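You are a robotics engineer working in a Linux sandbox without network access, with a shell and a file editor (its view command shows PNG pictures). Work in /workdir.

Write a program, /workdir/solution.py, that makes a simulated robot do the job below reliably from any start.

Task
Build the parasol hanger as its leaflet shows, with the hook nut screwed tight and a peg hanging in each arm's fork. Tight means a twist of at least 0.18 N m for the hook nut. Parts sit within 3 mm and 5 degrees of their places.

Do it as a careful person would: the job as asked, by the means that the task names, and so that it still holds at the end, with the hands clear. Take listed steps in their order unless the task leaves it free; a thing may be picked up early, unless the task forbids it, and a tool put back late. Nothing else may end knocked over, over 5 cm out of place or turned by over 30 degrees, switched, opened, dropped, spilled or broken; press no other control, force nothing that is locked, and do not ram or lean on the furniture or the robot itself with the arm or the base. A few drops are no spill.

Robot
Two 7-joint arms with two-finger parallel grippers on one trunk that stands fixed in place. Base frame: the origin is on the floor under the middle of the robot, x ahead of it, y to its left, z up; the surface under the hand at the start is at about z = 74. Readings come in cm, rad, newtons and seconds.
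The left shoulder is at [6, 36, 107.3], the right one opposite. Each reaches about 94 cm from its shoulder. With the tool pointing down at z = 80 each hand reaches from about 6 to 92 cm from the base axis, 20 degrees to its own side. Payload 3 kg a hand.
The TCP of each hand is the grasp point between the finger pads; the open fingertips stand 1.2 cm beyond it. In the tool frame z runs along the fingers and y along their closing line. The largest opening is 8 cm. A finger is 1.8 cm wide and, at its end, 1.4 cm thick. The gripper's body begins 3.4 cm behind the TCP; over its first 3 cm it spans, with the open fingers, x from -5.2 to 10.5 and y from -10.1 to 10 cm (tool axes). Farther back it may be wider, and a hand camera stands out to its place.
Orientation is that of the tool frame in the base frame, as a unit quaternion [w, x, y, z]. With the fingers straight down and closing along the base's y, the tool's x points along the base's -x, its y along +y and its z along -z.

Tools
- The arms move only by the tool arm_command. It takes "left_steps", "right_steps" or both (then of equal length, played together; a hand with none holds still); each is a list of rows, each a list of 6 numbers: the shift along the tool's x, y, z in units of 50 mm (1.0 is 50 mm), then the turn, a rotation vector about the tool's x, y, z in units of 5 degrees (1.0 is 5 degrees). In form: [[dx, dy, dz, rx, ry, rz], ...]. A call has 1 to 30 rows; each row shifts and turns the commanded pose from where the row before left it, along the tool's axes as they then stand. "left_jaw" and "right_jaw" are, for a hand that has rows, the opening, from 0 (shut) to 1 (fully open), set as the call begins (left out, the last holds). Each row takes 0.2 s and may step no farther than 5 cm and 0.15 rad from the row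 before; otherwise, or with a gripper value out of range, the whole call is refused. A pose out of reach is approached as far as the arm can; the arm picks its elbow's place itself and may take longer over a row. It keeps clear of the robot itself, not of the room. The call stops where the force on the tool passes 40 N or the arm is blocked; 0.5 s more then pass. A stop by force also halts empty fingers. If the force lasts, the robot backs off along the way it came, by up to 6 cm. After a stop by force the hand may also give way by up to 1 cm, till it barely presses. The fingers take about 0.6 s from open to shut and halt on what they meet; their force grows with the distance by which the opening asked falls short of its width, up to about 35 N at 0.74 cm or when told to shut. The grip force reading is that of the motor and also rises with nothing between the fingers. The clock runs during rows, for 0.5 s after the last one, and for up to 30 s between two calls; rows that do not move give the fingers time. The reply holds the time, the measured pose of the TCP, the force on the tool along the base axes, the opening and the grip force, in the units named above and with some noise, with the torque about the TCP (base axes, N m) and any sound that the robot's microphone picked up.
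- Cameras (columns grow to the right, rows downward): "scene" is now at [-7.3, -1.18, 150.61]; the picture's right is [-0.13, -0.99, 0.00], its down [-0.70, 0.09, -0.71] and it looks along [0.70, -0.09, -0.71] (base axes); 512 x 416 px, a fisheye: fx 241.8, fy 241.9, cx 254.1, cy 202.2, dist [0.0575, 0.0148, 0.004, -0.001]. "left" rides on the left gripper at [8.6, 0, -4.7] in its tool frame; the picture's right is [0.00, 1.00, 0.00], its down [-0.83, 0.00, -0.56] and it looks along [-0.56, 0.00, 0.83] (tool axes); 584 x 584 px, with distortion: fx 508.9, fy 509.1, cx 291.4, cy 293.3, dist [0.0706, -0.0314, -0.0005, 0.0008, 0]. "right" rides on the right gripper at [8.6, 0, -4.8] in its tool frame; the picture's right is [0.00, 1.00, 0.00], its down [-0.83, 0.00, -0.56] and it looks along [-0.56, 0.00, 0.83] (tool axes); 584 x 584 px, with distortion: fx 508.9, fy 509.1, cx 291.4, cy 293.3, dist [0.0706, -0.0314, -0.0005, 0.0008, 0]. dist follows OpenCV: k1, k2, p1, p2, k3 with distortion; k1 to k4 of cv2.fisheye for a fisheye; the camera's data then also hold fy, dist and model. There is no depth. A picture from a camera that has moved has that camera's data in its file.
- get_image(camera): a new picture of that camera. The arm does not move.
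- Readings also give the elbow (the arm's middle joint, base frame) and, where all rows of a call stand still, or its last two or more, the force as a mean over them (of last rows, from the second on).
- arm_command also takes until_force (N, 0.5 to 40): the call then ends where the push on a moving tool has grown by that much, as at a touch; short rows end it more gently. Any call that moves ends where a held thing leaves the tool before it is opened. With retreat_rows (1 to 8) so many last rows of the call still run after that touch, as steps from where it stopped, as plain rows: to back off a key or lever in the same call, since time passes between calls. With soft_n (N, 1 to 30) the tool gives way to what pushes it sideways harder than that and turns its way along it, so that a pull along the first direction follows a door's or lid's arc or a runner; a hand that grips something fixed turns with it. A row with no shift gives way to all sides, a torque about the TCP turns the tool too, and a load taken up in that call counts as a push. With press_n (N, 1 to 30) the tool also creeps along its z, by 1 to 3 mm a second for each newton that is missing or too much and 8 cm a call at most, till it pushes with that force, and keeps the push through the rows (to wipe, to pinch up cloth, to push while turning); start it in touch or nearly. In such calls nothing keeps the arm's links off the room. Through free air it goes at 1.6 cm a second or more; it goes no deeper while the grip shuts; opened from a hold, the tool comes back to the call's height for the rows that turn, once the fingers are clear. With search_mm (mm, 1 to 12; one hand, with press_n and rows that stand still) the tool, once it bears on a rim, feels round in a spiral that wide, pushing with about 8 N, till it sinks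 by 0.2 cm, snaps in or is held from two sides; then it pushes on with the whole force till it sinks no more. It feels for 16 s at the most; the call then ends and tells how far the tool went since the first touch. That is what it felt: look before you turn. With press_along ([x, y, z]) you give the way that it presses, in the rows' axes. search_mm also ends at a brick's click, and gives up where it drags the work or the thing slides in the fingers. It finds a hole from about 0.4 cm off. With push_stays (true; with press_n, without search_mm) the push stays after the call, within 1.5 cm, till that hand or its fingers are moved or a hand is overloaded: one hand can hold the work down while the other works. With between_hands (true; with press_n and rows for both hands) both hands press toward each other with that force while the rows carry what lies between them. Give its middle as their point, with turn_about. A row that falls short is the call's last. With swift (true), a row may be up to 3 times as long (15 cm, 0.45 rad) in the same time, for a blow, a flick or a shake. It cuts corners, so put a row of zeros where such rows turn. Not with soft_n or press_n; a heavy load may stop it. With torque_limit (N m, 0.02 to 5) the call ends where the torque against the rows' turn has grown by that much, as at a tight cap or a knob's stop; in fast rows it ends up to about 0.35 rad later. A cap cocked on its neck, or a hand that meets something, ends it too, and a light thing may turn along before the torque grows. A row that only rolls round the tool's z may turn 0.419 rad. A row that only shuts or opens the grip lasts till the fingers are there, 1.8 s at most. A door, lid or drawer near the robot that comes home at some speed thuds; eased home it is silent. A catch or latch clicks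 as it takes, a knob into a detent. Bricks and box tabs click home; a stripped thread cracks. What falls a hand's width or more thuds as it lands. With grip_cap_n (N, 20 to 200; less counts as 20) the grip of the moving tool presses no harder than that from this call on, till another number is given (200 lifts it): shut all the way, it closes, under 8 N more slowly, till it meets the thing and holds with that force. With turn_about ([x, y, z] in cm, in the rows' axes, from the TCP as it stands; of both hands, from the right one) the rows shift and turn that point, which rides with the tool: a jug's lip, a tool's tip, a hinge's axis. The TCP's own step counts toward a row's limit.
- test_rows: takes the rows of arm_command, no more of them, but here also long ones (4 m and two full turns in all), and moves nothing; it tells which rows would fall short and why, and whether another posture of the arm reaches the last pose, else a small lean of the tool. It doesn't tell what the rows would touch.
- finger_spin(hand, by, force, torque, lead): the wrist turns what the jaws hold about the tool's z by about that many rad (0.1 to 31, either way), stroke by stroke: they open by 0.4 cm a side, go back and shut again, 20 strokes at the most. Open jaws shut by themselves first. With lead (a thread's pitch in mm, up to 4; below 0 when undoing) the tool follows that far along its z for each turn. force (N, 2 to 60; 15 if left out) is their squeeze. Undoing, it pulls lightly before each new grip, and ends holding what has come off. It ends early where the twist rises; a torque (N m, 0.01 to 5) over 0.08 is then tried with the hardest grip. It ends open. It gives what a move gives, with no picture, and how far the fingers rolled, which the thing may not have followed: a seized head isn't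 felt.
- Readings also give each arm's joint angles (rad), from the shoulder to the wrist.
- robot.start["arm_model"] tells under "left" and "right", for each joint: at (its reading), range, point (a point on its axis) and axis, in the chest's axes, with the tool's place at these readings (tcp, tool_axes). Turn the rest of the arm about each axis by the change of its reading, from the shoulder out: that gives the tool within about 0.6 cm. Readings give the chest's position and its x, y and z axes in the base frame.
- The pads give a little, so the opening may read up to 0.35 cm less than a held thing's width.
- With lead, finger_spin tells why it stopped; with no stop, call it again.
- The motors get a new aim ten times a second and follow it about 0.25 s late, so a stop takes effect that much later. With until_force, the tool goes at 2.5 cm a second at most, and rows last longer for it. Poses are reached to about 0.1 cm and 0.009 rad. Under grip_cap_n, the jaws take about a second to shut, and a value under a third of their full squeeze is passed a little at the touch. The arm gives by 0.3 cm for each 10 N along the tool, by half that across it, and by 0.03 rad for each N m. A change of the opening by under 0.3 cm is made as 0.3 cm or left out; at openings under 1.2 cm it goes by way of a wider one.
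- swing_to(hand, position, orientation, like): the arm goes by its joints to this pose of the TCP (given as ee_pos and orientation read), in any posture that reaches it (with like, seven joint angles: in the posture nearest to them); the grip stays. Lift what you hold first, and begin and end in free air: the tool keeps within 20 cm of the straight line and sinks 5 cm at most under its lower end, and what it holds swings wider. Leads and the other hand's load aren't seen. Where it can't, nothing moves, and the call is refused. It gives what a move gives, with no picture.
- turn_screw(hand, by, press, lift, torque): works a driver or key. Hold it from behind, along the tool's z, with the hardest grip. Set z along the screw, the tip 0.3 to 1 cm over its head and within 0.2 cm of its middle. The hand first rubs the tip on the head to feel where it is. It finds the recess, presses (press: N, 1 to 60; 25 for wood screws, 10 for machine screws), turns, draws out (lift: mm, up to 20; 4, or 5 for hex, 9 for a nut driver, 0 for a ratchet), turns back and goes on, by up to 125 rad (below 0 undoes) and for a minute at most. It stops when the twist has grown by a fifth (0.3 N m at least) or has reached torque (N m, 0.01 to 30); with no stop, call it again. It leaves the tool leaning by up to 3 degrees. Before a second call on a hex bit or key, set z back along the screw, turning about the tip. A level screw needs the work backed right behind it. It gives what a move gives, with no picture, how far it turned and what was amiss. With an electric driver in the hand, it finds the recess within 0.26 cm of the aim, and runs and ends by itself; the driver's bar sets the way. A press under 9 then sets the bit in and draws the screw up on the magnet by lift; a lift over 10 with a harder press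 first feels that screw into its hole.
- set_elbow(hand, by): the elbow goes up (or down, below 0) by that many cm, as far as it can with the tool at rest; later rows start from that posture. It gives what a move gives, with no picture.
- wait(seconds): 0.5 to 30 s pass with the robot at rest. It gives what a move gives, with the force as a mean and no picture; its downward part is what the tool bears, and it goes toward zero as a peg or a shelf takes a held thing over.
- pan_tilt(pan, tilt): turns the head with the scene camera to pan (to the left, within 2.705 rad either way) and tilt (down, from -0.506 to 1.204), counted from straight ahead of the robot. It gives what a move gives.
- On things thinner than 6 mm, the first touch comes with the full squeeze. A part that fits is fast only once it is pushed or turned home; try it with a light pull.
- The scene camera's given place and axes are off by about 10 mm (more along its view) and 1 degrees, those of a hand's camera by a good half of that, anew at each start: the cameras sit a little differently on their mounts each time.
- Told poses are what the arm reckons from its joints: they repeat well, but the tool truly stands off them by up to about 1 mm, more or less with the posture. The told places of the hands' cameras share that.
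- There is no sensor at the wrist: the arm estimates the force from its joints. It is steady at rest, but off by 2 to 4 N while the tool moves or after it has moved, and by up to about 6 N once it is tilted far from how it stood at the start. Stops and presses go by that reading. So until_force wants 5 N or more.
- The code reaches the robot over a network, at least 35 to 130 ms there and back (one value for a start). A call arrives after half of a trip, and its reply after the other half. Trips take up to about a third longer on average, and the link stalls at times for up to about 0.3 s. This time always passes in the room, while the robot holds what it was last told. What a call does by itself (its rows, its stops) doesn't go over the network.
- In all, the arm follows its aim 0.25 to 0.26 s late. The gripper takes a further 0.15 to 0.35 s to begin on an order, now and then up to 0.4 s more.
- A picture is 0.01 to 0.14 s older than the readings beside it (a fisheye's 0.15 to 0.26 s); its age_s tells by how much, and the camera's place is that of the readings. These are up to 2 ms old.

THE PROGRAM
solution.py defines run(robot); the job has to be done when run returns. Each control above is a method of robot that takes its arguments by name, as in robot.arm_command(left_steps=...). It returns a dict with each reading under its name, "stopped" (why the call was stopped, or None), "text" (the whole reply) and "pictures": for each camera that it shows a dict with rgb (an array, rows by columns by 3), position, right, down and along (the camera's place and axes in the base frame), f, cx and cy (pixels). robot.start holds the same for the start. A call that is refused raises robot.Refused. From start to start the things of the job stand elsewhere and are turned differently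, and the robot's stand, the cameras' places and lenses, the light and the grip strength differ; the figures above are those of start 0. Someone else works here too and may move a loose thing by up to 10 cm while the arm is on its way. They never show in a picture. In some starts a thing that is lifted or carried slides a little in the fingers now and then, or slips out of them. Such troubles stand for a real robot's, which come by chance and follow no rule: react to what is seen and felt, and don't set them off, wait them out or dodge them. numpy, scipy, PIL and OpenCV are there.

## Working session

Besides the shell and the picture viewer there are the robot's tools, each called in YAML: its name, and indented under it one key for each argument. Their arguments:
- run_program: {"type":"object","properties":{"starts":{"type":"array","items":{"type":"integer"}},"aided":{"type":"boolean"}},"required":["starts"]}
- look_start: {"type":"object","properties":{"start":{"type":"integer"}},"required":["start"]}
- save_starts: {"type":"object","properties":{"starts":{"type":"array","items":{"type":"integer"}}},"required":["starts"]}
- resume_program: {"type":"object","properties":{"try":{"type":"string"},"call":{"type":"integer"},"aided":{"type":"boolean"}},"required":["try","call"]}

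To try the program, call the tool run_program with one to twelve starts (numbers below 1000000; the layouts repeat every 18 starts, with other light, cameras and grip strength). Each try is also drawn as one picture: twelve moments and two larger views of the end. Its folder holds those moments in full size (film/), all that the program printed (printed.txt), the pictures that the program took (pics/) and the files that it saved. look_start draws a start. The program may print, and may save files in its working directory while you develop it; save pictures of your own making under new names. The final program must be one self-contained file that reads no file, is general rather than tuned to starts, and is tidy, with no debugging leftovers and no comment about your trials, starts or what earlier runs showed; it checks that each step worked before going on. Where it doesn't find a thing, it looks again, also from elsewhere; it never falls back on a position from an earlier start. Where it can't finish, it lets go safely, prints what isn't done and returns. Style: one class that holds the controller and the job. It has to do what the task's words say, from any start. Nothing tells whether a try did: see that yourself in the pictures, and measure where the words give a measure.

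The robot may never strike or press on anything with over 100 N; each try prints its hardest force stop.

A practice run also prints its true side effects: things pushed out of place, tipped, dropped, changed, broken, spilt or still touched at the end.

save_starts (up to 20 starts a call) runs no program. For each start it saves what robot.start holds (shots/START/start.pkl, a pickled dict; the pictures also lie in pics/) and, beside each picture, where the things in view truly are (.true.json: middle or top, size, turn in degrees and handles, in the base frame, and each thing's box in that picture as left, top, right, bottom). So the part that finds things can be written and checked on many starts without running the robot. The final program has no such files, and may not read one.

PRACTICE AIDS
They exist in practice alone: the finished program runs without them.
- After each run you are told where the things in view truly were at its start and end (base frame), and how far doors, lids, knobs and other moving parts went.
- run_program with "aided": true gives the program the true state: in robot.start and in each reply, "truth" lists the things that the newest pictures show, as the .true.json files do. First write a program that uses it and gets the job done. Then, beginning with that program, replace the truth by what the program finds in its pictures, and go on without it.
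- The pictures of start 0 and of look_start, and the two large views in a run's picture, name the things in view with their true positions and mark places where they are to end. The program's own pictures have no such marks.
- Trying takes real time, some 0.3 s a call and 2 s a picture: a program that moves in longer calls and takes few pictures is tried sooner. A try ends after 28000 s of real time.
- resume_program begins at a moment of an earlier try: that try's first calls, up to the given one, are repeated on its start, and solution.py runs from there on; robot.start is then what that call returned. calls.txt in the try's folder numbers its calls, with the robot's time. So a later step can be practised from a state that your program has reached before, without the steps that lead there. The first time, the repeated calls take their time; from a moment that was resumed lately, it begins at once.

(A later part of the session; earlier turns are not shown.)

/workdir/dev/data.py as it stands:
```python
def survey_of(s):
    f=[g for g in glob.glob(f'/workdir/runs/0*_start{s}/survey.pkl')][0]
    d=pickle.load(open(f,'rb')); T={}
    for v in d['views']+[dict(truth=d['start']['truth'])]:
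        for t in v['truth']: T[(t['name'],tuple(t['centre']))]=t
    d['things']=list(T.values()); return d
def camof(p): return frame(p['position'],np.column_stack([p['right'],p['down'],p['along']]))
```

```bash
cd /workdir; sed -n 311,600p src/60_builder.py
```

```text
        clear = np.minimum(self.bare * (regions == regions[cells_under(axis[None])]), distance_map(points))
        elbow_room = distance_map(points[(points[:, 2] > self.table + 4) | (np.ptp(corners[:, 2]) > 4)])
        options = []
        for cell, angle in product(GROUND[::9, ::9][clear[::9, ::9] > 3], range(0, 360, 45)):
            skin = apply(shift(*cell) @ turn(Z, angle) @ centred, model.skin[::5])
            if clear[cells_under(skin)].min() > 3 and norm(skin[:, :2] - axis, axis=1).min() > 23:
                cost = norm(cell - (axis[0] - 18, axis[1])) / 10 + max(12 - elbow_room[cells_under(skin)].min(), 0) / 2
                options.append(Record(parent=Record(kind=None, pose=shift(*cell, self.table)), key=None,
                                      offset=turn(Z, angle) @ centred, way=LIFT, cost=cost))
        return sorted(options, key=lambda option: option.cost)[:160:3]

    def stations(self, seat, grip):
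        """The tool's poses at a seat and along its way."""
        return [seat.parent.pose @ offset @ seat.offset @ grip.pose for offset in [np.eye(4), *seat.way]]

    def picks(self, thing, grips, extra=(), without=()):
        """The hands and grips that can lift a thing past everything and the extra points, cheapest first."""
        if covered(thing, [other for other in self.loose() if other is not thing]):
            return []
        scene, skin = self.scene([thing, *without], extra), thing.kind.model.skin[::3]
        least = min(scene.tree.query(apply(thing.pose, skin))[0].min() - 0.15, 0.3)
        grips = [grip for grip in grips if tool_room(scene, thing.pose @ grip.entry, grip.opening) > 0 and least < scene.tree.query(
            apply(thing.pose @ grip.entry @ inv(grip.pose), skin), distance_upper_bound=1)[0].min()]
        ways = [backed_off([offset @ thing.pose @ grip.entry for offset in [np.eye(4), *LIFT]]) for grip in grips]
        costs = [grip.cost + 4 * sum(close(way[0], tool, 1.5, 10) for tool in self.failed) for grip, way in zip(grips, ways)]
        picks = [Record(thing=thing, hand=hand, grip=grip, cost=cost, passing=None) for hand in self.hands if grips
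                 for grip, cost in zip(grips, costs + way_costs(scene, hand.limb, ways, [grip.opening for grip in grips]))]
        return sorted((pick for pick in picks if np.isfinite(pick.cost)), key=lambda pick: pick.cost)

    def carrying_picks(self, thing):
        """Any ways to lift a thing, with skewed grips only if there is no good one without."""
        picks = self.picks(thing, thing.kind.grips + carrying_grips(thing, self.table))
        if not picks or picks[0].cost > 6:
            picks += self.picks(thing, carrying_grips(thing, self.table, SKEWS[1:]))
        return sorted(picks, key=lambda pick: pick.cost)

    def trapped(self, thing):
        """Whether the parts that go in before a loose thing will make it hard to lift."""
        pose, ghosts = self.of_kind("foot")[0].pose, []
        for name in STEPS[:min(STEPS.index(thing.kind.name) + (thing.kind.name == "arm"), 3)]:
            kind = self.kinds[name]
            ghosts += [apply(pose @ offsets[0], kind.model.skin) for offsets in kind.seats]
            pose = pose @ kind.seats[0][0]
        distance = norm(thing.pose[:2, 3] - pose[:2, 3])
        if not ghosts or distance > 45:
            return False
        gone = [other for other in self.of_kind("peg") if other.kind is thing.kind and norm(other.pose[:2, 3] - pose[:2, 3]) > distance]
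        picks = self.picks(thing, thing.kind.grips if thing.pose[2, 2] > 0.8 else carrying_grips(thing, self.table), ghosts, gone)
        return not picks or picks[0].cost > (8 if thing.kind.name == "peg" else 5)

    def placing(self, thing, hand, grip, seats):
        """The costs of the seats for a thing that is held in this way."""
        ways = [backed_off(self.stations(seat, grip)) for seat in seats]
        if thing.kind.name == "nut" and seats[0].key:
            ways = [[way[0] @ turn(Z, angle) for angle in (90, 140, 190, 140, 90, 45, 0, -10)] + way for way in ways]
        return way_costs(self.scene([thing]), hand.limb, ways, [grip.opening] * len(ways)) + [seat.cost for seat in seats]

    def direct_plan(self, picks, seats):
        """The cheapest of the picks that leads to one of the seats with the same hand, with that seat."""
        best, known = Record(cost=np.inf), {}
        for pick in sorted(picks, key=lambda pick: pick.cost)[:60]:
            if pick.cost > best.cost - 0.2 or not seats:
                break
            key = (pick.hand.name, id(pick.grip))
            if key not in known:
                known[key] = self.placing(pick.thing, pick.hand, pick.grip, seats)
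            costs = pick.cost + known[key]
            if costs.min() < best.cost:
                best = Record(**{**vars(pick), "cost": costs.min()}, seat=seats[costs.argmin()])
        return best if np.isfinite(best.cost) else None

    def passing_plan(self, picks, seats):
        """A way to bring a thing to one of the seats by passing it from hand to hand."""
        if not picks or not seats:
            return None
        thing, places = picks[0].thing, []
        for hand, grip in product(self.hands, thing.kind.grips):
            if any(pick.hand is not hand for pick in picks):
                costs = self.placing(thing, hand, grip, seats)
                places.append(Record(hand=hand, grip=grip, cost=grip.cost + costs.min(), seat=seats[costs.argmin()]))
        for pick, place in sorted(product(picks[:40], places), key=lambda pair: pair[0].cost + pair[1].cost):
            if pick.hand is not place.hand and np.isfinite(place.cost):
                place.meeting = self.meeting(pick, place, self.scene([thing]))
                if place.meeting is not None:
                    return Record(**{**vars(pick), "passing": place}, seat=place.seat)
        return None

    def meeting(self, giver, taker, scene):
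        """The pose in the air at which one hand can take a part from the other, or None."""
        skin = apply(giver.grip.pose, hand_points(giver.grip.opening))
        if min(hand_room(apply(inv(taker.grip.pose @ shift(z=-back)), skin), taker.grip.opening) for back in (0, 3, 6)) < 0.7:
            return None
        first, second = giver.grip.pose[:3, 2], taker.grip.pose[:3, 2]
        across = unit(second - first) * giver.hand.side
        ahead = unit(first + second + 0.01 * giver.grip.pose[:3, 0])
        level_frame = inv(frame(giver.grip.pose[:3, 3], np.column_stack([np.cross(ahead, across), across, -ahead])))
        poses = [shift(x, y, self.table + z) @ turn(Y, -roll) @ level_frame
                 for x, y, z, roll in product((36, 44, 52), (-10, 0, 10), (14, 22, 30, 38), (0, 30, 60))]
        costs = np.array([0.1 * pose[2, 3] for pose in poses])
        for side in (giver, taker):
            ways = [[pose @ side.grip.pose @ shift(z=-back) for back in (0, 7, 14)] for pose in poses]
            costs += way_costs(scene, side.hand.limb, ways, [side.grip.opening] * len(ways))
        return poses[costs.argmin()] if np.isfinite(costs.min()) else None

    # ------------------------------------------------------------ handling

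    def grasp(self, hand, thing, grip, offset):
        """Measures a thing from an offset before it, goes in and shuts the fingers on it."""
        self.set_jaws(hand, grip.opening)
        self.travel(hand, offset @ thing.pose @ grip.entry)
        result = self.measure(thing, self.look(hand), thing.kind.spread, thing.kind.twins)
        if result.support < thing.kind.proof:
            self.lose(thing, "is not where it was")
        planned, goal, thing.pose = thing.pose @ grip.entry, result.pose @ grip.entry, result.pose
        if not close(planned, goal, 1.5, 10) or tool_room(self.scene([thing]), goal, grip.opening) < -0.3:
            raise RuntimeError(f"the {thing.kind.name} needs another grip than was planned")
        self.move(hand, blend(goal, offset @ goal, 0.6))
        self.move(hand, goal, 0.5, until_force=8)
        if close(hand.pose, goal, 0.4, 3):
            self.set_jaws(hand, 0)
            if abs(hand.width - grip.width + 0.1) < 0.3:
                hand.held, hand.grip = thing, Record(**vars(grip))
                return
            self.set_jaws(hand, grip.opening)
        self.failed.append(goal)
        self.move(hand, offset @ goal, 2.5)
        self.lose(thing, "was missed by the fingers")

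    def release(self, hand, offset):
        hand.held = None
        self.set_jaws(hand, hand.grip.opening)
        self.move(hand, offset @ hand.aim, 2.5)

    def fetch(self, plan):
        """Lifts a thing as planned and returns the hand that ends up with it."""
        hand, thing = plan.hand, plan.thing
        self.park(self.other(hand))
        self.grasp(hand, thing, plan.grip, LIFT[-1])
        self.move(hand, LIFT[-1] @ hand.aim, 1.5)
        if plan.passing is None:
            return hand
        taker = plan.passing
        self.travel(hand, taker.meeting @ hand.grip.pose)
        self.grasp(taker.hand, thing, taker.grip, shift(*(-7 * (thing.pose @ taker.grip.pose)[:3, 2])))
        self.release(hand, shift(*(-7 * hand.pose[:3, 2])))
        self.park(hand)
        return taker.hand

    def line_up(self, hand, seats):
        """Brings the held part before a seat, measures the two there and returns the seat."""
        thing = hand.held
        costs = self.placing(thing, hand, hand.grip, seats)
        if not np.isfinite(costs.min()):
            raise RuntimeError(f"the {thing.kind.name} is held so that it cannot be put in")
        seat = seats[costs.argmin()]
        self.travel(hand, self.stations(seat, hand.grip)[-1])
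        view = self.look(hand)
        self.measure_load(hand, view)
        if seat.parent.kind:
            result = self.measure(seat.parent, view, (0.5, 0.5, 0.2, 1.5, 1.5, 3))
            if result.support < seat.parent.kind.proof:
                self.lose(seat.parent, "is not where it was")
            self.put(seat.parent, result.pose)
        return seat

    def insert(self, hand, seats):
        """Puts the held part into one of the seats; where it snags, draws it back and lines it up anew."""
        thing = hand.held
        for _ in range(4):
            thing.seat = seat = self.line_up(hand, seats)
            home, *way = self.stations(seat, hand.grip)
            if all(self.move(hand, station, 0.4, until_force=8) for station in way[-2::-1]):
                self.move(hand, shift(z=-thing.kind.push) @ home, 0.2, until_force=8)
            self.measure_load(hand, self.look(hand))
            if close(thing.pose, seat.parent.pose @ seat.offset, 0.35, 5):
                self.release(hand, shift(z=5))
                return self.confirm(hand, thing)
            for station in way:
                self.move(hand, station, 0.5)
            thing.seat = None
        raise RuntimeError(f"the {thing.kind.name} does not go in")

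    def confirm(self, hand, thing):
        """Checks that a part which the hand has just left has stayed."""
        result = self.measure(thing, self.look(hand), (0.3, 0.3, 0.3, 3, 3, 4))
        if result.support < thing.kind.proof or not close(result.pose, thing.pose, 0.8, 8):
            self.lose(thing, "did not stay where it was put")
        self.put(thing, result.pose)

    def set_down(self, hand, spots):
        thing, seat = hand.held, self.line_up(hand, spots)
        home = self.stations(seat, hand.grip)[0]
        self.move(hand, shift(z=1) @ home, 2)
        self.move(hand, shift(z=-0.1) @ home, 0.15, until_force=6)
        self.release(hand, LIFT[-1])
        self.confirm(hand, thing)

    def put_aside(self, hand):
        """Sets the held thing down on a bare spot, upright if it can."""
        thing = hand.held
        thing.seat = None
        for way in [np.eye(4)] + [way.pose for way in thing.kind.rests + thing.kind.fallen]:
            spots = self.spots(thing, frame((0, 0, 0), way[:3, :3]))
            if spots and np.isfinite(self.placing(thing, hand, hand.grip, spots).min()):
                return self.set_down(hand, spots)
        raise RuntimeError(f"there is no place to put the {thing.kind.name} down")

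    # ------------------------------------------------------------ the job

    def restage(self, picks):
        """Moves a thing by one of the picks to a bare spot, upright if it can, and tells whether it did."""
        if not picks:
            return False
        thing = picks[0].thing
        spots = self.spots(thing, np.eye(4))
        plan = self.direct_plan(picks, spots) or self.passing_plan(picks, spots)
        if not plan:
            spots = self.spots(thing, frame((0, 0, 0), thing.pose[:3, :3]))
            plan = self.direct_plan(picks, spots)
        if plan:
            self.set_down(self.fetch(plan), spots)
        return bool(plan)

    def clear_way(self, limit):
        """Moves aside the parts that the growing hanger would trap, as far as picks under that cost allow."""
        waiting = [thing for thing in self.loose() if self.trapped(thing)]
        while waiting:
            options = [picks for picks in map(self.carrying_picks, waiting) if picks and picks[0].cost < limit]
            if not options:
                return
            picks = min(options, key=lambda picks: picks[0].cost)
            waiting = [thing for thing in waiting if thing is not picks[0].thing]
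            self.restage(picks)

    def add(self, name):
        """Puts in one more part of a kind, or moves one to where that can be done from."""
        kind, things = self.kinds[name], self.of_kind(name, False)
        seats = self.seats(kind)
        for seat in seats:
            seat.cost = sum(max(25 - apart(seat.parent.pose @ seat.offset, thing.pose)[0], 0) for thing in things) / 10
        plan = self.direct_plan([pick for thing in things for pick in self.picks(thing, kind.grips)], seats)
        for thing in things:
            if not plan and (thing.pose[2, 2] < 0.8 or name == "post"):
                plan = self.passing_plan(self.carrying_picks(thing), seats)
        if plan:
            self.insert(self.fetch(plan), seats)
        elif not any(self.restage(self.carrying_picks(thing)) for thing in things):
            raise RuntimeError(f"no {name} can be taken")

    def wanting(self):
        """The kinds of parts that are not all in yet, in the leaflet's order."""
        return [name for name in STEPS if len(self.of_kind(name, True)) < self.kinds[name].count]

    def inspect(self):
        """Looks the finished hanger over and tells whether every part is still in its seat."""
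        x, y, _ = self.of_kind("foot")[0].pose[:3, 3]
        self.check_hanger([view for hand in self.hands for dx in (-9, 9)
                           for view in self.look_down(hand, x + dx, y + 9 * hand.side, [0, 90 * hand.side, 180])])
        return not any(thing.lost for thing in self.things)

    def work(self):
        """Does what is most urgent and tells whether the job is done."""
        wanting, laden = self.wanting(), [hand for hand in self.hands if hand.held]
        if laden:
            self.put_aside(laden[0])
        elif not self.things:
            self.take_stock(self.calibrate())
        elif any(thing.lost for thing in self.things) or wanting and not self.of_kind(wanting[0], False):
            self.take_stock(self.survey())
        elif wanting:
            if wanting[0] in ("post", "hub"):
                self.clear_way(99)
            self.add(wanting[0])
        else:
            return self.inspect()
        return False

    def build(self):
        for _ in range(90):
            try:
                if self.work():
                    break
            except RuntimeError as mishap:
                print(f"Mishap: {mishap}")
        for hand in self.hands:
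            self.park(hand)


def run(robot):
    HangerBuilder(robot).build()
```

```bash
cd /workdir; cat dev/build.sh dev/wrap.py dev/plan.py; cat dev/extra.py | head -80; cat dev/ms dev/lg
```

```text
#!/bin/bash
# usage: build.sh final | build.sh [STOP_T] [RUN_DIR CALL] ; dev/extra.py is appended when present
cd /workdir
cat src/*.py > solution.py
[ "$1" = final ] && exit
python - "$@" <<'PY'
import sys,base64,zlib,os
a=sys.argv[1:]; stop=float(a[0]) if a else 0
st=base64.b64encode(zlib.compress(open(f'runs/{a[1]}/state_{a[2]}.pkl','rb').read())).decode() if len(a)>2 else ''
open('solution.py','a').write(f'\nSTOP={stop}\nCALL0={a[2] if st else 0}\nSTATE={st!r}\n'+open('dev/wrap.py').read()+(open('dev/extra.py').read() if os.path.exists('dev/extra.py') else ''))
PY


# ================= development wrapper (not part of the final program)
import pickle, time, base64, zlib, traceback, warnings
warnings.simplefilter('ignore')
LOG = None
def log(*a):
    print(*a, file=LOG, flush=True)
def P(T):
    return '[%.2f %.2f %.2f|%.1f %.1f %.1f]' % (*T[:3, 3], *Rotation.from_matrix(T[:3, :3]).as_euler('xyz', True))
class Proxy:
    def __init__(s, r): s.r = r; s.start = r.start; s.Refused = r.Refused; s.n = CALL0; s.pic = 0; s.truth = {}; s.t = 0
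    def __getattr__(s, name):
        def f(**k):
            try: r = getattr(s.r, name)(**k)
            except s.r.Refused as e: log('   REFUSED', name, e); raise
            s.n += 1
            for t in r.get('truth') or []: s.truth[t['name'], tuple(t['centre'])] = t
            if name == 'get_image': s.pic += 1; s.last = r; log('   #%d pic' % s.n, k['camera']); return r
            s.t = r['t']
            h = k.get('hand') or ('left' if 'left_steps' in k else 'right' if 'right_steps' in k else s.h); s.h = h
            o = {a: b for a, b in k.items() if a not in ('hand', 'position', 'orientation', 'like', 'seconds') and 'steps' not in a}
            n = len(k.get(h + '_steps', []))
            extra = [l for l in r['text'].split('\n') if not l.startswith(('t:', 'left_', 'right_', 'chest', 'head', 'truth', 'left joints', 'right joints'))]
            log('   #%d %.1f' % (s.n, r['t']), name[:5], h[0], n or '', o or '', r[h + '_ee_pos'], 'F', r[h + '_force'], 'Tz', r[h + '_ft_torque'][2], 'w', r[h + '_gripper_width'], r['stopped'] or '', __import__('re').sub(r'stops so far: \d+, the hardest at \d+ N', '', ' '.join(extra))[:260],
                'dq %.2f' % np.abs(np.array(k['like']) - r[h + '_joint angles']).max() if 'like' in k else '')
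            return r
        return f
def describe(x):
    if isinstance(x, np.ndarray) and x.shape == (4, 4): return P(x)
    if isinstance(x, Record):
        if hasattr(x, 'limb'): return x.name
        if hasattr(x, 'support'): return 'fit%s sup %.2f n%d sd %s' % (P(x.pose), x.support, x.count, np.round(np.sqrt(x.covariance.diagonal()) * [1, 1, 1, 57, 57, 57], 2))
        if hasattr(x, 'passing'): return 'plan(%s %s %s cost %.1f %s)' % (describe(x.thing), x.hand.name, P(x.grip.pose), x.cost, x.passing and (P(x.passing.grip.pose), P(x.passing.meeting)))
        if hasattr(x, 'lost'): return x.kind.name + P(x.pose)
        if hasattr(x, 'opening'): return 'grip' + P(x.pose)
        if hasattr(x, 'offset'): return 'seat' + P(x.parent.pose @ x.offset)
    if isinstance(x, (list, tuple)): return '(%d)' % len(x)
    if isinstance(x, Record): return ''
    return str(x)[:50]
def traced(name):
    f = getattr(HangerBuilder, name)
    def g(self, *a, **k):
        t = time.process_time()
        if name not in QUIET: log('>', name, *map(describe, a))
        th = a[0].held if name == 'measure_load' else a[0] if a else ''
        before, pose0 = describe(th), getattr(th, 'pose', None)
        r = f(self, *a, **k)
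        if name in QUIET and name != 'look': log(' =', name, before, '->', describe(r), '%.1fs' % (time.process_time() - t))
        if name in ('measure', 'measure_load') and DUMP:
            FITS.append(dict(call=self.robot.n, kind=th.kind.name, before=pose0, pose=r.pose, support=r.support, spread=a[2] if name == 'measure' else None,
                             others=[(o.kind.name, o.pose) for o in self.things if o is not th and not o.lost], views=[a[1].serial], held=name != 'measure'))
        if name == 'take_stock': log('   STOCK table %.2f' % self.table, *[describe(t) + ('*' if t.seat else '') for t in self.things])
        if name == 'look' and DUMP:
            r.serial = len(VIEWS); p = self.robot.last['pictures'][a[0].name]
            VIEWS.append(dict(call=self.robot.n, hand=a[0].name, tool=r.tool, mount=a[0].mount, width=a[0].width, truth=self.robot.last.get('truth'), pic={**p, 'rgb': cv2.imencode('.png', p['rgb'])[1]}))
        return r
    setattr(HangerBuilder, name, g)
FITS, VIEWS, DUMP, MISHAPS = [], [], True, []
QUIET = ('measure', 'measure_load', 'direct_plan', 'passing_plan', 'look', 'line_up')
for _n in QUIET + ('calibrate', 'take_stock', 'put_aside', 'survey', 'grasp', 'release', 'insert', 'set_down', 'add', 'restage', 'screw', 'recover', 'refresh', 'confirm', 'clear_way', 'inspect'):
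    if hasattr(HangerBuilder, _n): traced(_n)
def save_state(b):
    class Pk(pickle.Pickler):
        def persistent_id(s, o):
            return o.name if isinstance(o, Record) and hasattr(o, 'rests') else None
    with open('state_%d.pkl' % b.robot.n, 'wb') as f: Pk(f).dump({k: v for k, v in vars(b).items() if k not in ('robot', 'kinds')})
    log('CHECKPOINT', b.robot.n)
def load_state(b, data):
    import io
    class Up(pickle.Unpickler):
        def persistent_load(s, n): return b.kinds[n]
    vars(b).update(Up(io.BytesIO(data)).load())
def checkpointed(name):
    f = getattr(HangerBuilder, name)
    def g(self, *a, **k):
        save_state(self)
        if STOP and self.robot.t > STOP: raise KeyboardInterrupt
        return f(self, *a, **k)
    setattr(HangerBuilder, name, g)
checkpointed('work')
_print = print
def print(*a, **k):
    if not k: log('!!!', *a); MISHAPS.append(a[0])
    else: _print(*a, **k)
    if not k and len(MISHAPS) > 5 and len(set(MISHAPS[-6:])) <= 2 and STOP: raise KeyboardInterrupt
def run(robot):
    global LOG
    LOG = open('log.txt', 'w'); t0 = time.time()
    try:
        if STATE:
            b = HangerBuilder.__new__(HangerBuilder); b.robot = Proxy(robot); b.kinds = make_kinds()
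            load_state(b, zlib.decompress(base64.b64decode(STATE)))
            b.robot.h = 'left'
            for h in b.hands: h.aim = getattr(h, 'aim', np.eye(4))
            b.read(b.robot.wait(seconds=0.5))
            RESUME(b)
        else:
            b = HangerBuilder(Proxy(robot)); b.robot.h = 'left'; MAIN(b)
    except BaseException:
        log(traceback.format_exc()); _print(traceback.format_exc().strip().split('\n')[-1][:150])
    log('END real %.0f cpu %.0f' % (time.time() - t0, time.process_time()))
    for t in b.things: log('  ', describe(t), t.seat is not None, t.lost)
    pickle.dump(dict(fits=FITS, views=VIEWS), open('dump.pkl', 'wb'))
def MAIN(b): b.build()
def RESUME(b): b.build()
"""kinematic dry run of the planner on the surveyed layouts"""
__name__='x'; exec(open('dev/det.py').read())
import os
class Fake:
    class Refused(Exception): pass
    def __init__(s,start):
        s.start=start; chest=frame(start['chest position'],np.transpose(start['chest axes']))
        s.L={h:make_limb(start['arm_model'][h],chest) for h in('left','right')}; s.q={h:s.L[h].at.copy() for h in s.L}; s.T={h:s.L[h].tool for h in s.L}; s.w={h:8 for h in s.L}; s.short=0
    def reply(s):
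        r=dict(stopped=None,text='',t=0)
        for h in s.L:
            *x,w=Rotation.from_matrix(s.T[h][:3,:3]).as_quat()
            r.update({h+'_orientation':[w,*x],h+'_ee_pos':s.T[h][:3,3],h+'_joint angles':s.q[h],h+'_gripper_width':s.w[h],h+'_force':[0,0,0],h+'_ft_torque':[0,0,0]})
        return r
    def wait(s,**k): return s.reply()
    def swing_to(s,hand,position,orientation,like):
        s.T[hand]=frame(position,Rotation.from_quat([*orientation[1:],orientation[0]]).as_matrix()); s.q[hand]=np.array(like); return s.reply()
    def arm_command(s,**k):
        for h in s.L:
            for r in k.get(h+'_steps',[]): s.T[h]=s.T[h]@shift(*(5*np.array(r[:3])))@twist(np.radians(5)*np.array(r[3:]))
            if h+'_steps' in k:
                q,ok=solve_joints(s.L[h],s.T[h][None],s.q[h][None],20); s.q[h]=q[0]; s.short+=not ok[0]
            if h+'_jaw' in k: s.w[h]=8*k[h+'_jaw'] or s.want
        return s.reply()
class Dry(HangerBuilder):
    def look(s,h): return None
    def measure(s,t,*a,**k): return Record(pose=t.pose,support=1,count=100,covariance=1e-4*np.eye(6))
    def grasp(s,h,t,g,o): s.robot.want=g.width-.1; return super().grasp(h,t,g,o)
    def fetch(s,p):
        s.out.append(f"{p.thing.kind.name[:2]}{p.hand.name[0].upper()}{'>' if p.passing else ''}{'~' if apart(p.grip.pose,p.grip.entry)[1]>3 else ''}{p.cost:.0f}"); return super().fetch(p)
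    def set_down(s,h,p): s.out[-1]+='*'; return super().set_down(h,p)
    def travel(s,h,g,detour=True):
        if not detour: s.out[-1]+='d'
        return super().travel(h,g,detour)
    def screw(s,*a,**k): pass
    def push(s,*a,**k): return True
    def confirm(s,*a,**k): return True
for n in map(int,sys.argv[1:]):
    d,V=views_of(n); t=time.time(); b=Dry(Fake(d['start'])); b.out=['']
    b.things=[Record(kind=b.kinds[k],pose=b.grounded(b.kinds[k],p),seat=None,lost=False,number=next(b.numbers)) for k,p in pickle.load(open(f'dev/found{n}.pkl','rb'))]; b.bare=bare_ground(V,74.,b.things)
    try:
        for name in STEPS:
            if name in('post','hub'): b.clear_way(99)
            while b.of_kind(name,False) and len(b.out)<40: b.add(name)
    except RuntimeError as e:
        import traceback; b.out.append(str([f.name+str(f.lineno) for f in traceback.extract_tb(e.__traceback__)][2:]))
        b.out.append('FAIL '+str(e)+str([t.pose[:3,3].round() for t in b.of_kind(name,False)]))
    print(n,' '.join(b.out),f'{time.time()-t:.0f}s short',b.robot.short,flush=True)
    if os.environ.get('WHY') and 'FAIL' in b.out[-1]:
        for th in b.of_kind(name,False):
            sc=b.scene([th]); print('  ',name,th.pose[:3,3].round(),'head',round(heading(th.pose[:3,0])),'picks',len(b.carrying_picks(th)),'spots',len(b.spots(th,np.eye(4))))
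            rows=[]
            for h in b.hands:
                G=th.kind.grips+carrying_grips(th,74.,SKEWS[::3])
                for gi,g in enumerate(G):
                    W=np.array(backed_off([o@th.pose@g.entry for o in [np.eye(4),*LIFT]])); q,c=postures(h.limb,W[:1])
                    if not np.isfinite(c[0]): continue
                    q,ok=solve_joints(h.limb,W,np.tile(q,(5,1)),20)
                    tr=np.array([tool_room(sc,w,g.opening) for w in W]); lr=limb_room(sc,h.limb,q)
                    rows.append((min(tr.min(),lr.min())-5*(not ok.all()),h.name,gi<len(th.kind.grips),round(angle_between(W[0][:3,2],-Z)),round(heading(W[0][:3,0])),tr.round(1),lr.round(1),ok.all()))
            for r in sorted(rows,key=lambda r:-r[0])[:2]: print('      ',*r[1:])
def roll(b, hand, deg, dz=0.0, swivel=20, **o):
    n = int(abs(deg) / swivel + 0.99)
    hand.aim = hand.aim @ shift(z=dz) @ turn(Z, deg)
    r = b.robot.arm_command(**{hand.name + '_steps': [[0, 0, dz / 5 / n, 0, 0, deg / 5 / n]] * n}, **o)
    s = b.read(r)
    log('      q7 %.2f' % hand.joints[6], P(hand.pose), r[hand.name + '_ft_torque'])
    return s
def peek(b, hand, thing):
    v = b.look(hand)
    r = b.measure(thing, v, (0.3, 0.3, 0.3, 2, 2, 10))
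    log('   TRUTH', [(t['name'], t['centre'], t.get('yaw_deg', t.get('turn'))) for t in b.robot.last['truth'] if 'nut' in t['name'] or 'disc' in t['name'] or 'foot' in t['name'] or 'hub' in t['name']])
_ins = HangerBuilder.insert
def _insert(b, hand, seats):
    thing = hand.held
    if thing.kind.name != 'nut': return _ins(b, hand, seats)
    thing.seat = seat = b.line_up(hand, seats)
    home, *way = b.stations(seat, hand.grip)
    log('HOME', P(home))
    b.move(hand, way[0], 0.4, until_force=8)
    b.move(hand, home, 0.15, until_force=7)
    peek(b, hand, thing)
    log('AT', P(hand.pose), b.robot.last['truth'][0])
    for k in range(24):
        s = roll(b, hand, 180, 0.0625 + 0.15 * (k == 0), 6, torque_limit=0.3)
        if s: break
        hand.held = None
        b.set_jaws(hand, 5.2)
        roll(b, hand, -180, -0.15 * (k == 0))
        b.set_jaws(hand, 0)
        if k % 3 == 0: peek(b, hand, thing)
    peek(b, hand, thing)
    for k in range(24):
        s = roll(b, hand, 2, swivel=1)
        r = b.robot.wait(seconds=0.5); log('   static', r[hand.name + '_ft_torque'])
        if k % 6 == 5: peek(b, hand, thing)
        if abs(r[hand.name + '_ft_torque'][2]) > 1.5: break
    b.set_jaws(hand, 5.2)
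    b.move(hand, shift(z=5) @ hand.aim)
    peek(b, hand, thing)
    raise KeyboardInterrupt
HangerBuilder.insert = _insert
#!/bin/bash
# ms RUN... : mishaps with their call numbers
for r in "$@"; do echo "== $r"; awk '/^   #/{n=substr($1,2)+0} /^!!!/{sub("!!! Mishap: the ","");if($0!=last)printf "%d:%s; ", n, $0; last=$0} /^END/{print}' /workdir/runs/$r/log.txt | cut -c1-${W:-900}; done
#!/bin/bash
# lg RUN FROM TO : log lines between two call numbers, shortened
awk -v a=$2 -v b=$3 '/^   #/{n=substr($1,2)+0} n>=a&&n<=b' /workdir/runs/$1/log.txt | grep -v -E "wait |pic (left|right)" | sed -E 's/ sd \[.*//; s/stopped in row ([0-9]+) \([a-z ]+\): the force on the tool changed.*/STOP\1/; s/arm_c //; s/until_force/uf/; s/ +/ /g' | cut -c1-${4:-210}
```

```bash
cd /workdir; ls runs | tail -8; grep -v -E "pic |wait|q7|TRUTH" runs/017*/log.txt | sed -E 's/ sd \[.*//; s/ +/ /g' | cut -c1-220 | sed -n 1,24p
```

```text
015_start1
015_start10
015_start14
015_start17
015_start2
015_start7
016_start14
017_start14
CHECKPOINT 591
> add nut
 = direct_plan (0) -> None 0.0s
 = passing_plan (8) -> plan(nut[69.00 20.44 75.73|-99.5 -10.0 -170.9] left [0.03 -0.19 0.82|0.0 80.6 99.0] cost 0.5 ('[0.00 0.00 6.00|180.0 0.0 180.0]', '[52.00 10.49 95.33|-49.2 -6.8 174.1]')) 1.4s
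> grasp left nut[69.00 20.44 75.73|-99.5 -10.0 -170.9] grip[0.03 -0.19 0.82|0.0 80.6 99.0] [0.00 0.00 7.00|0.0 0.0 0.0]
 #592 1023.4 arm_c l 1 {'left_jaw': np.float64(0.575)} [60.96, -4.05, 98.09] F [-0.4, -0.6, -2.8] Tz 0.1 w 4.62 
 #593 1024.3 arm_c l 1 [60.99, -3.98, 102.06] F [-0.4, -0.3, -1.1] Tz -0.08 w 4.62 
 #594 1027.0 swing l [69.16, 19.65, 86.79] F [-0.2, -1.4, -0.9] Tz -0.11 w 4.62 dq 0.02
 #595 1028.0 arm_c l 2 [69.07, 19.62, 82.82] F [0.5, -0.4, -0.6] Tz -0.15 w 4.62 
 = measure nut[69.00 20.44 75.73|-99.5 -10.0 -170.9] -> fit[69.09 20.38 75.77|-100.9 -10.8 -170.2] sup 0.57 n336
 #598 1030.9 arm_c l 1 [69.18, 19.64, 80.02] F [0.2, -0.6, -1.1] Tz -0.16 w 4.62 
 #599 1033.3 arm_c l 9 {'until_force': 8} [69.25, 19.61, 75.79] F [-0.5, 0.1, 0.1] Tz 0.12 w 4.62 
 #600 1034.5 arm_c l 1 {'left_jaw': 0.0} [69.26, 19.62, 75.77] F [-0.5, 0.1, 0.2] Tz 0.13 w 2.86 
 #601 1036.0 arm_c l 5 [69.2, 19.51, 82.73] F [0.8, -1.2, -1.6] Tz -0.15 w 2.86 
 #602 1038.8 swing l [51.96, 19.96, 104.36] F [0.4, -0.2, -0.2] Tz 0.14 w 2.86 dq 0.02
 #603 1040.5 arm_c l 6 [51.96, 10.0, 96.0] F [-1.8, 0.3, 2.4] Tz 0.34 w 2.86 
> grasp right nut[51.96 10.50 95.32|-49.4 -6.8 174.0] grip[0.00 0.00 6.00|180.0 0.0 180.0] [-0.02 -5.34 4.52|0.0 0.0 0.0]
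 #604 1041.3 arm_c r 1 {'right_jaw': 0.3075} [28.0, -50.0, 115.99] F [-1.8, -0.9, -2.3] Tz -0.02 w 2.38 
 #605 1045.9 swing r [51.96, 0.62, 103.7] F [-0.1, -0.8, 0.0] Tz -0.23 w 2.38 dq 0.13
 = measure nut[51.96 10.50 95.33|-49.4 -6.8 174.0] -> fit[52.11 10.33 95.52|-49.1 -8.1 173.7] sup 0.42 n298
 #608 1048.8 arm_c r 1 [52.21, 2.59, 102.09] F [-0.7, -0.6, 0.7] Tz -0.18 w 2.38 
 #609 1051.3 arm_c r 9 {'until_force': 8} [52.18, 5.74, 99.39] F [-0.1, -0.3, -0.1] Tz -0.12 w 2.38 
 #610 1052.5 arm_c r 1 {'right_jaw': 0.0} [52.21, 5.82, 99.37] F [-0.1, -0.4, -0.5] Tz -0.1 w 0.65 
> release left [-0.01 5.34 4.53|0.0 0.0 0.0]
```

```bash
cd /workdir; grep -v -E "pic |wait|q7|TRUTH" runs/017*/log.txt | sed -E 's/ sd \[.*//; s/ +/ /g' | cut -c1-250 | sed -n 44,75p
```

```text
 #629 1095.9 arm_c r 1 {'right_jaw': 0.65} [60.95, -3.7, 98.86] F [0.2, 0.4, 1.0] Tz 0.01 w 5.24 
 #630 1098.2 arm_c r 9 [60.91, -3.67, 98.9] F [-2.0, -0.7, -0.3] Tz -0.01 w 5.24 
 #631 1099.8 arm_c r 1 {'right_jaw': 0.0} [60.93, -3.71, 98.89] F [-1.3, -0.9, -0.4] Tz -0.01 w 0.65 
 #632 1106.4 arm_c r 30 {'torque_limit': 0.3} [60.92, -3.73, 98.83] F [-2.4, -0.1, -1.0] Tz 0.0 w 0.65 
 #633 1107.8 arm_c r 1 {'right_jaw': 0.65} [60.96, -3.72, 98.88] F [-1.9, -0.3, -0.8] Tz -0.09 w 5.17 
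 #634 1110.2 arm_c r 9 [60.93, -3.7, 98.89] F [-0.7, -0.7, -0.2] Tz -0.05 w 5.17 
 #635 1111.7 arm_c r 1 {'right_jaw': 0.0} [60.95, -3.75, 98.88] F [-1.1, -1.3, 0.4] Tz -0.03 w 0.65 
 #636 1118.3 arm_c r 30 {'torque_limit': 0.3} [60.97, -3.73, 98.81] F [-1.0, -0.8, 0.0] Tz 0.03 w 0.63 
 #637 1119.7 arm_c r 1 {'right_jaw': 0.65} [60.94, -3.69, 98.81] F [-0.4, -0.9, -0.2] Tz -0.07 w 5.19 
 #638 1122.1 arm_c r 9 [60.98, -3.7, 98.9] F [0.1, -0.6, -1.7] Tz -0.05 w 5.19 
 #639 1123.5 arm_c r 1 {'right_jaw': 0.0} [60.97, -3.71, 98.88] F [-0.4, -0.9, -1.4] Tz 0.0 w 0.61 
 = measure nut[61.36 -3.82 92.82|-0.4 -2.8 -17.4] -> fit[61.35 -3.79 92.79|-0.9 -0.9 -17.7] sup 0.44 n379
 #642 1131.7 arm_c r 30 {'torque_limit': 0.3} [60.97, -3.75, 98.83] F [-1.1, -1.7, -0.9] Tz -0.01 w 0.61 
 #643 1133.3 arm_c r 1 {'right_jaw': 0.65} [60.95, -3.74, 98.83] F [-1.2, -1.3, -1.0] Tz -0.06 w 5.25 
 #644 1135.7 arm_c r 9 [60.98, -3.72, 98.88] F [0.5, 0.1, 1.3] Tz 0.03 w 5.25 
 #645 1137.1 arm_c r 1 {'right_jaw': 0.0} [60.96, -3.69, 98.91] F [0.1, -0.3, 1.2] Tz 0.04 w 0.6 
 #646 1143.7 arm_c r 30 {'torque_limit': 0.3} [60.94, -3.69, 98.83] F [-1.7, -0.9, -0.6] Tz 0.12 w 0.6 
 #647 1145.2 arm_c r 1 {'right_jaw': 0.65} [60.98, -3.73, 98.82] F [-0.7, -0.5, -0.9] Tz 0.08 w 5.17 
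 #648 1147.6 arm_c r 9 [60.91, -3.71, 98.88] F [-1.3, -1.4, -0.2] Tz -0.1 w 5.17 
 #649 1149.2 arm_c r 1 {'right_jaw': 0.0} [60.94, -3.73, 98.86] F [-0.8, -1.6, -0.2] Tz -0.06 w 0.61 
 #650 1157.0 arm_c r 30 {'torque_limit': 0.3} [60.95, -3.72, 98.81] F [-0.3, -1.9, -0.6] Tz -0.14 w 0.61 
 #651 1158.2 arm_c r 1 {'right_jaw': 0.65} [60.94, -3.68, 98.86] F [-1.3, -1.4, -0.9] Tz -0.17 w 5.21 
 #652 1160.7 arm_c r 9 [60.98, -3.77, 98.84] F [-0.9, -0.8, -0.3] Tz 0.08 w 5.21 
 #653 1162.1 arm_c r 1 {'right_jaw': 0.0} [60.95, -3.68, 98.84] F [-0.5, -0.7, -0.4] Tz 0.11 w 0.6 
 = measure nut[61.36 -3.82 92.82|-0.4 -2.8 -17.4] -> fit[61.24 -3.72 92.43|-0.6 -3.7 -17.2] sup 0.41 n354
 #656 1171.5 arm_c r 30 {'torque_limit': 0.3} [60.98, -3.77, 98.8] F [-0.1, -1.2, -1.0] Tz 0.06 w 0.6 
 #657 1173.6 arm_c r 1 {'right_jaw': 0.65} [60.96, -3.74, 98.83] F [0.3, -0.1, -0.5] Tz 0.01 w 5.16 
 #658 1176.0 arm_c r 9 [60.96, -3.66, 98.91] F [-0.4, -1.0, -0.3] Tz -0.02 w 5.16 
 #659 1177.8 arm_c r 1 {'right_jaw': 0.0} [60.92, -3.71, 98.85] F [-1.1, -0.7, -0.4] Tz 0.05 w 0.63 
 #660 1179.8 arm_c r 30 {'torque_limit': 0.3} [60.92, -3.74, 98.85] F [-2.0, -2.7, -0.4] Tz 0.14 w 0.63 stopped in row 5 (right hand): the torque grew by the amount asked; the commanded pose is now the measured one stopped in row 5 (right hand): the 
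 = measure nut[61.36 -3.82 92.82|-0.4 -2.8 -17.4] -> fit[61.18 -3.87 92.37|-2.8 -3.9 -15.8] sup 0.29 n412
 #663 1182.3 arm_c r 2 [60.93, -3.79, 98.84] F [-0.9, -3.0, -0.4] Tz 0.27 w 0.61 
```

```bash
cd /workdir; rm dev/extra.py; sed -n '628,633p' runs/017_start14/calls.txt | cut -c1-260; sed -n 1,60p dev/det.py
```

```text
628 1094.3 s arm_command
629 1095.9 s arm_command
630 1098.2 s arm_command
631 1099.8 s arm_command
632 1106.4 s arm_command
633 1107.8 s arm_command
exec(open('dev/util.py').read()); exec(open('dev/data.py').read())
t=time.time(); K=make_kinds(); print(time.time()-t); MO=pickle.load(open('dev/mounts.pkl','rb')); FM=finger_model(8)
NAMES={'parasol post':'post','parasol hub':'hub','locking disc':'disc','parasol arm':'arm','hanging peg':'peg','hook nut':'nut'}
COUNT=dict(leaflet=1,foot=1,arm=8,nut=1,peg=8,disc=1,hub=1,post=1)
def views_of(s):
    d=survey_of(s); V=[]
    for v in d['views']:
        if v['name'][0]!='s': continue
        told=MO[s,v['hand'],'told']; mount=MO[s,v['hand']]@told
        w=make_view(v['pic'],camof(v['pic'])@inv(told)@mount,[(FM,inv(mount))]); w.raw=v['pic']['rgb']; V.append(w)
    return d,V
if __name__=='__main__':
  for s in map(int,sys.argv[1:]):
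    d,V=views_of(s); known=[]; line=f'{s}:'
    for n,c in COUNT.items():
        t=time.time(); P=search(V,K[n],K[n].rests,c,74.,known) if n!='leaflet' else [find_leaflet(V,K[n].model,74.)]; known+=[Record(kind=K[n],name=n,pose=p) for p in P]
        tr=np.array([a['centre'] for a in d['things'] if NAMES.get(a['name'])==n]); mids=np.array([apply(p,K[n].model.middle) for p in P])
        sup=[fit(best_views(V,m,4),K[n].model,p,K[n].spread,[(k.kind.model,k.pose) for k in known if k.pose is not p],reach=2.5).support for p,m in zip(P,mids)]
        e=norm(tr[:,None]-mids[None],axis=2).min(1).max().round(2) if len(tr) and len(P) else (np.r_[mids[0],heading(P[0][:3,0])].round().astype(int).tolist() if len(P) else None)
        line+=f' {n[:3]}{"" if len(P)==c else "!!"} {e if np.isscalar(e) else P and P[0][2,2].round(1)}/{min(sup+[1]):.2f}/{time.time()-t:.0f}' if n not in ('leaflet','foot') else ''
    print(line,'rolls',[int(round(np.degrees(np.arctan2(k.pose[2,1],k.pose[2,2])))) for k in known if k.name=='arm' and k.pose[2,2]<.95],flush=True)
    pickle.dump([(k.name,k.pose) for k in known],open(f'dev/found{s}.pkl','wb'))
```

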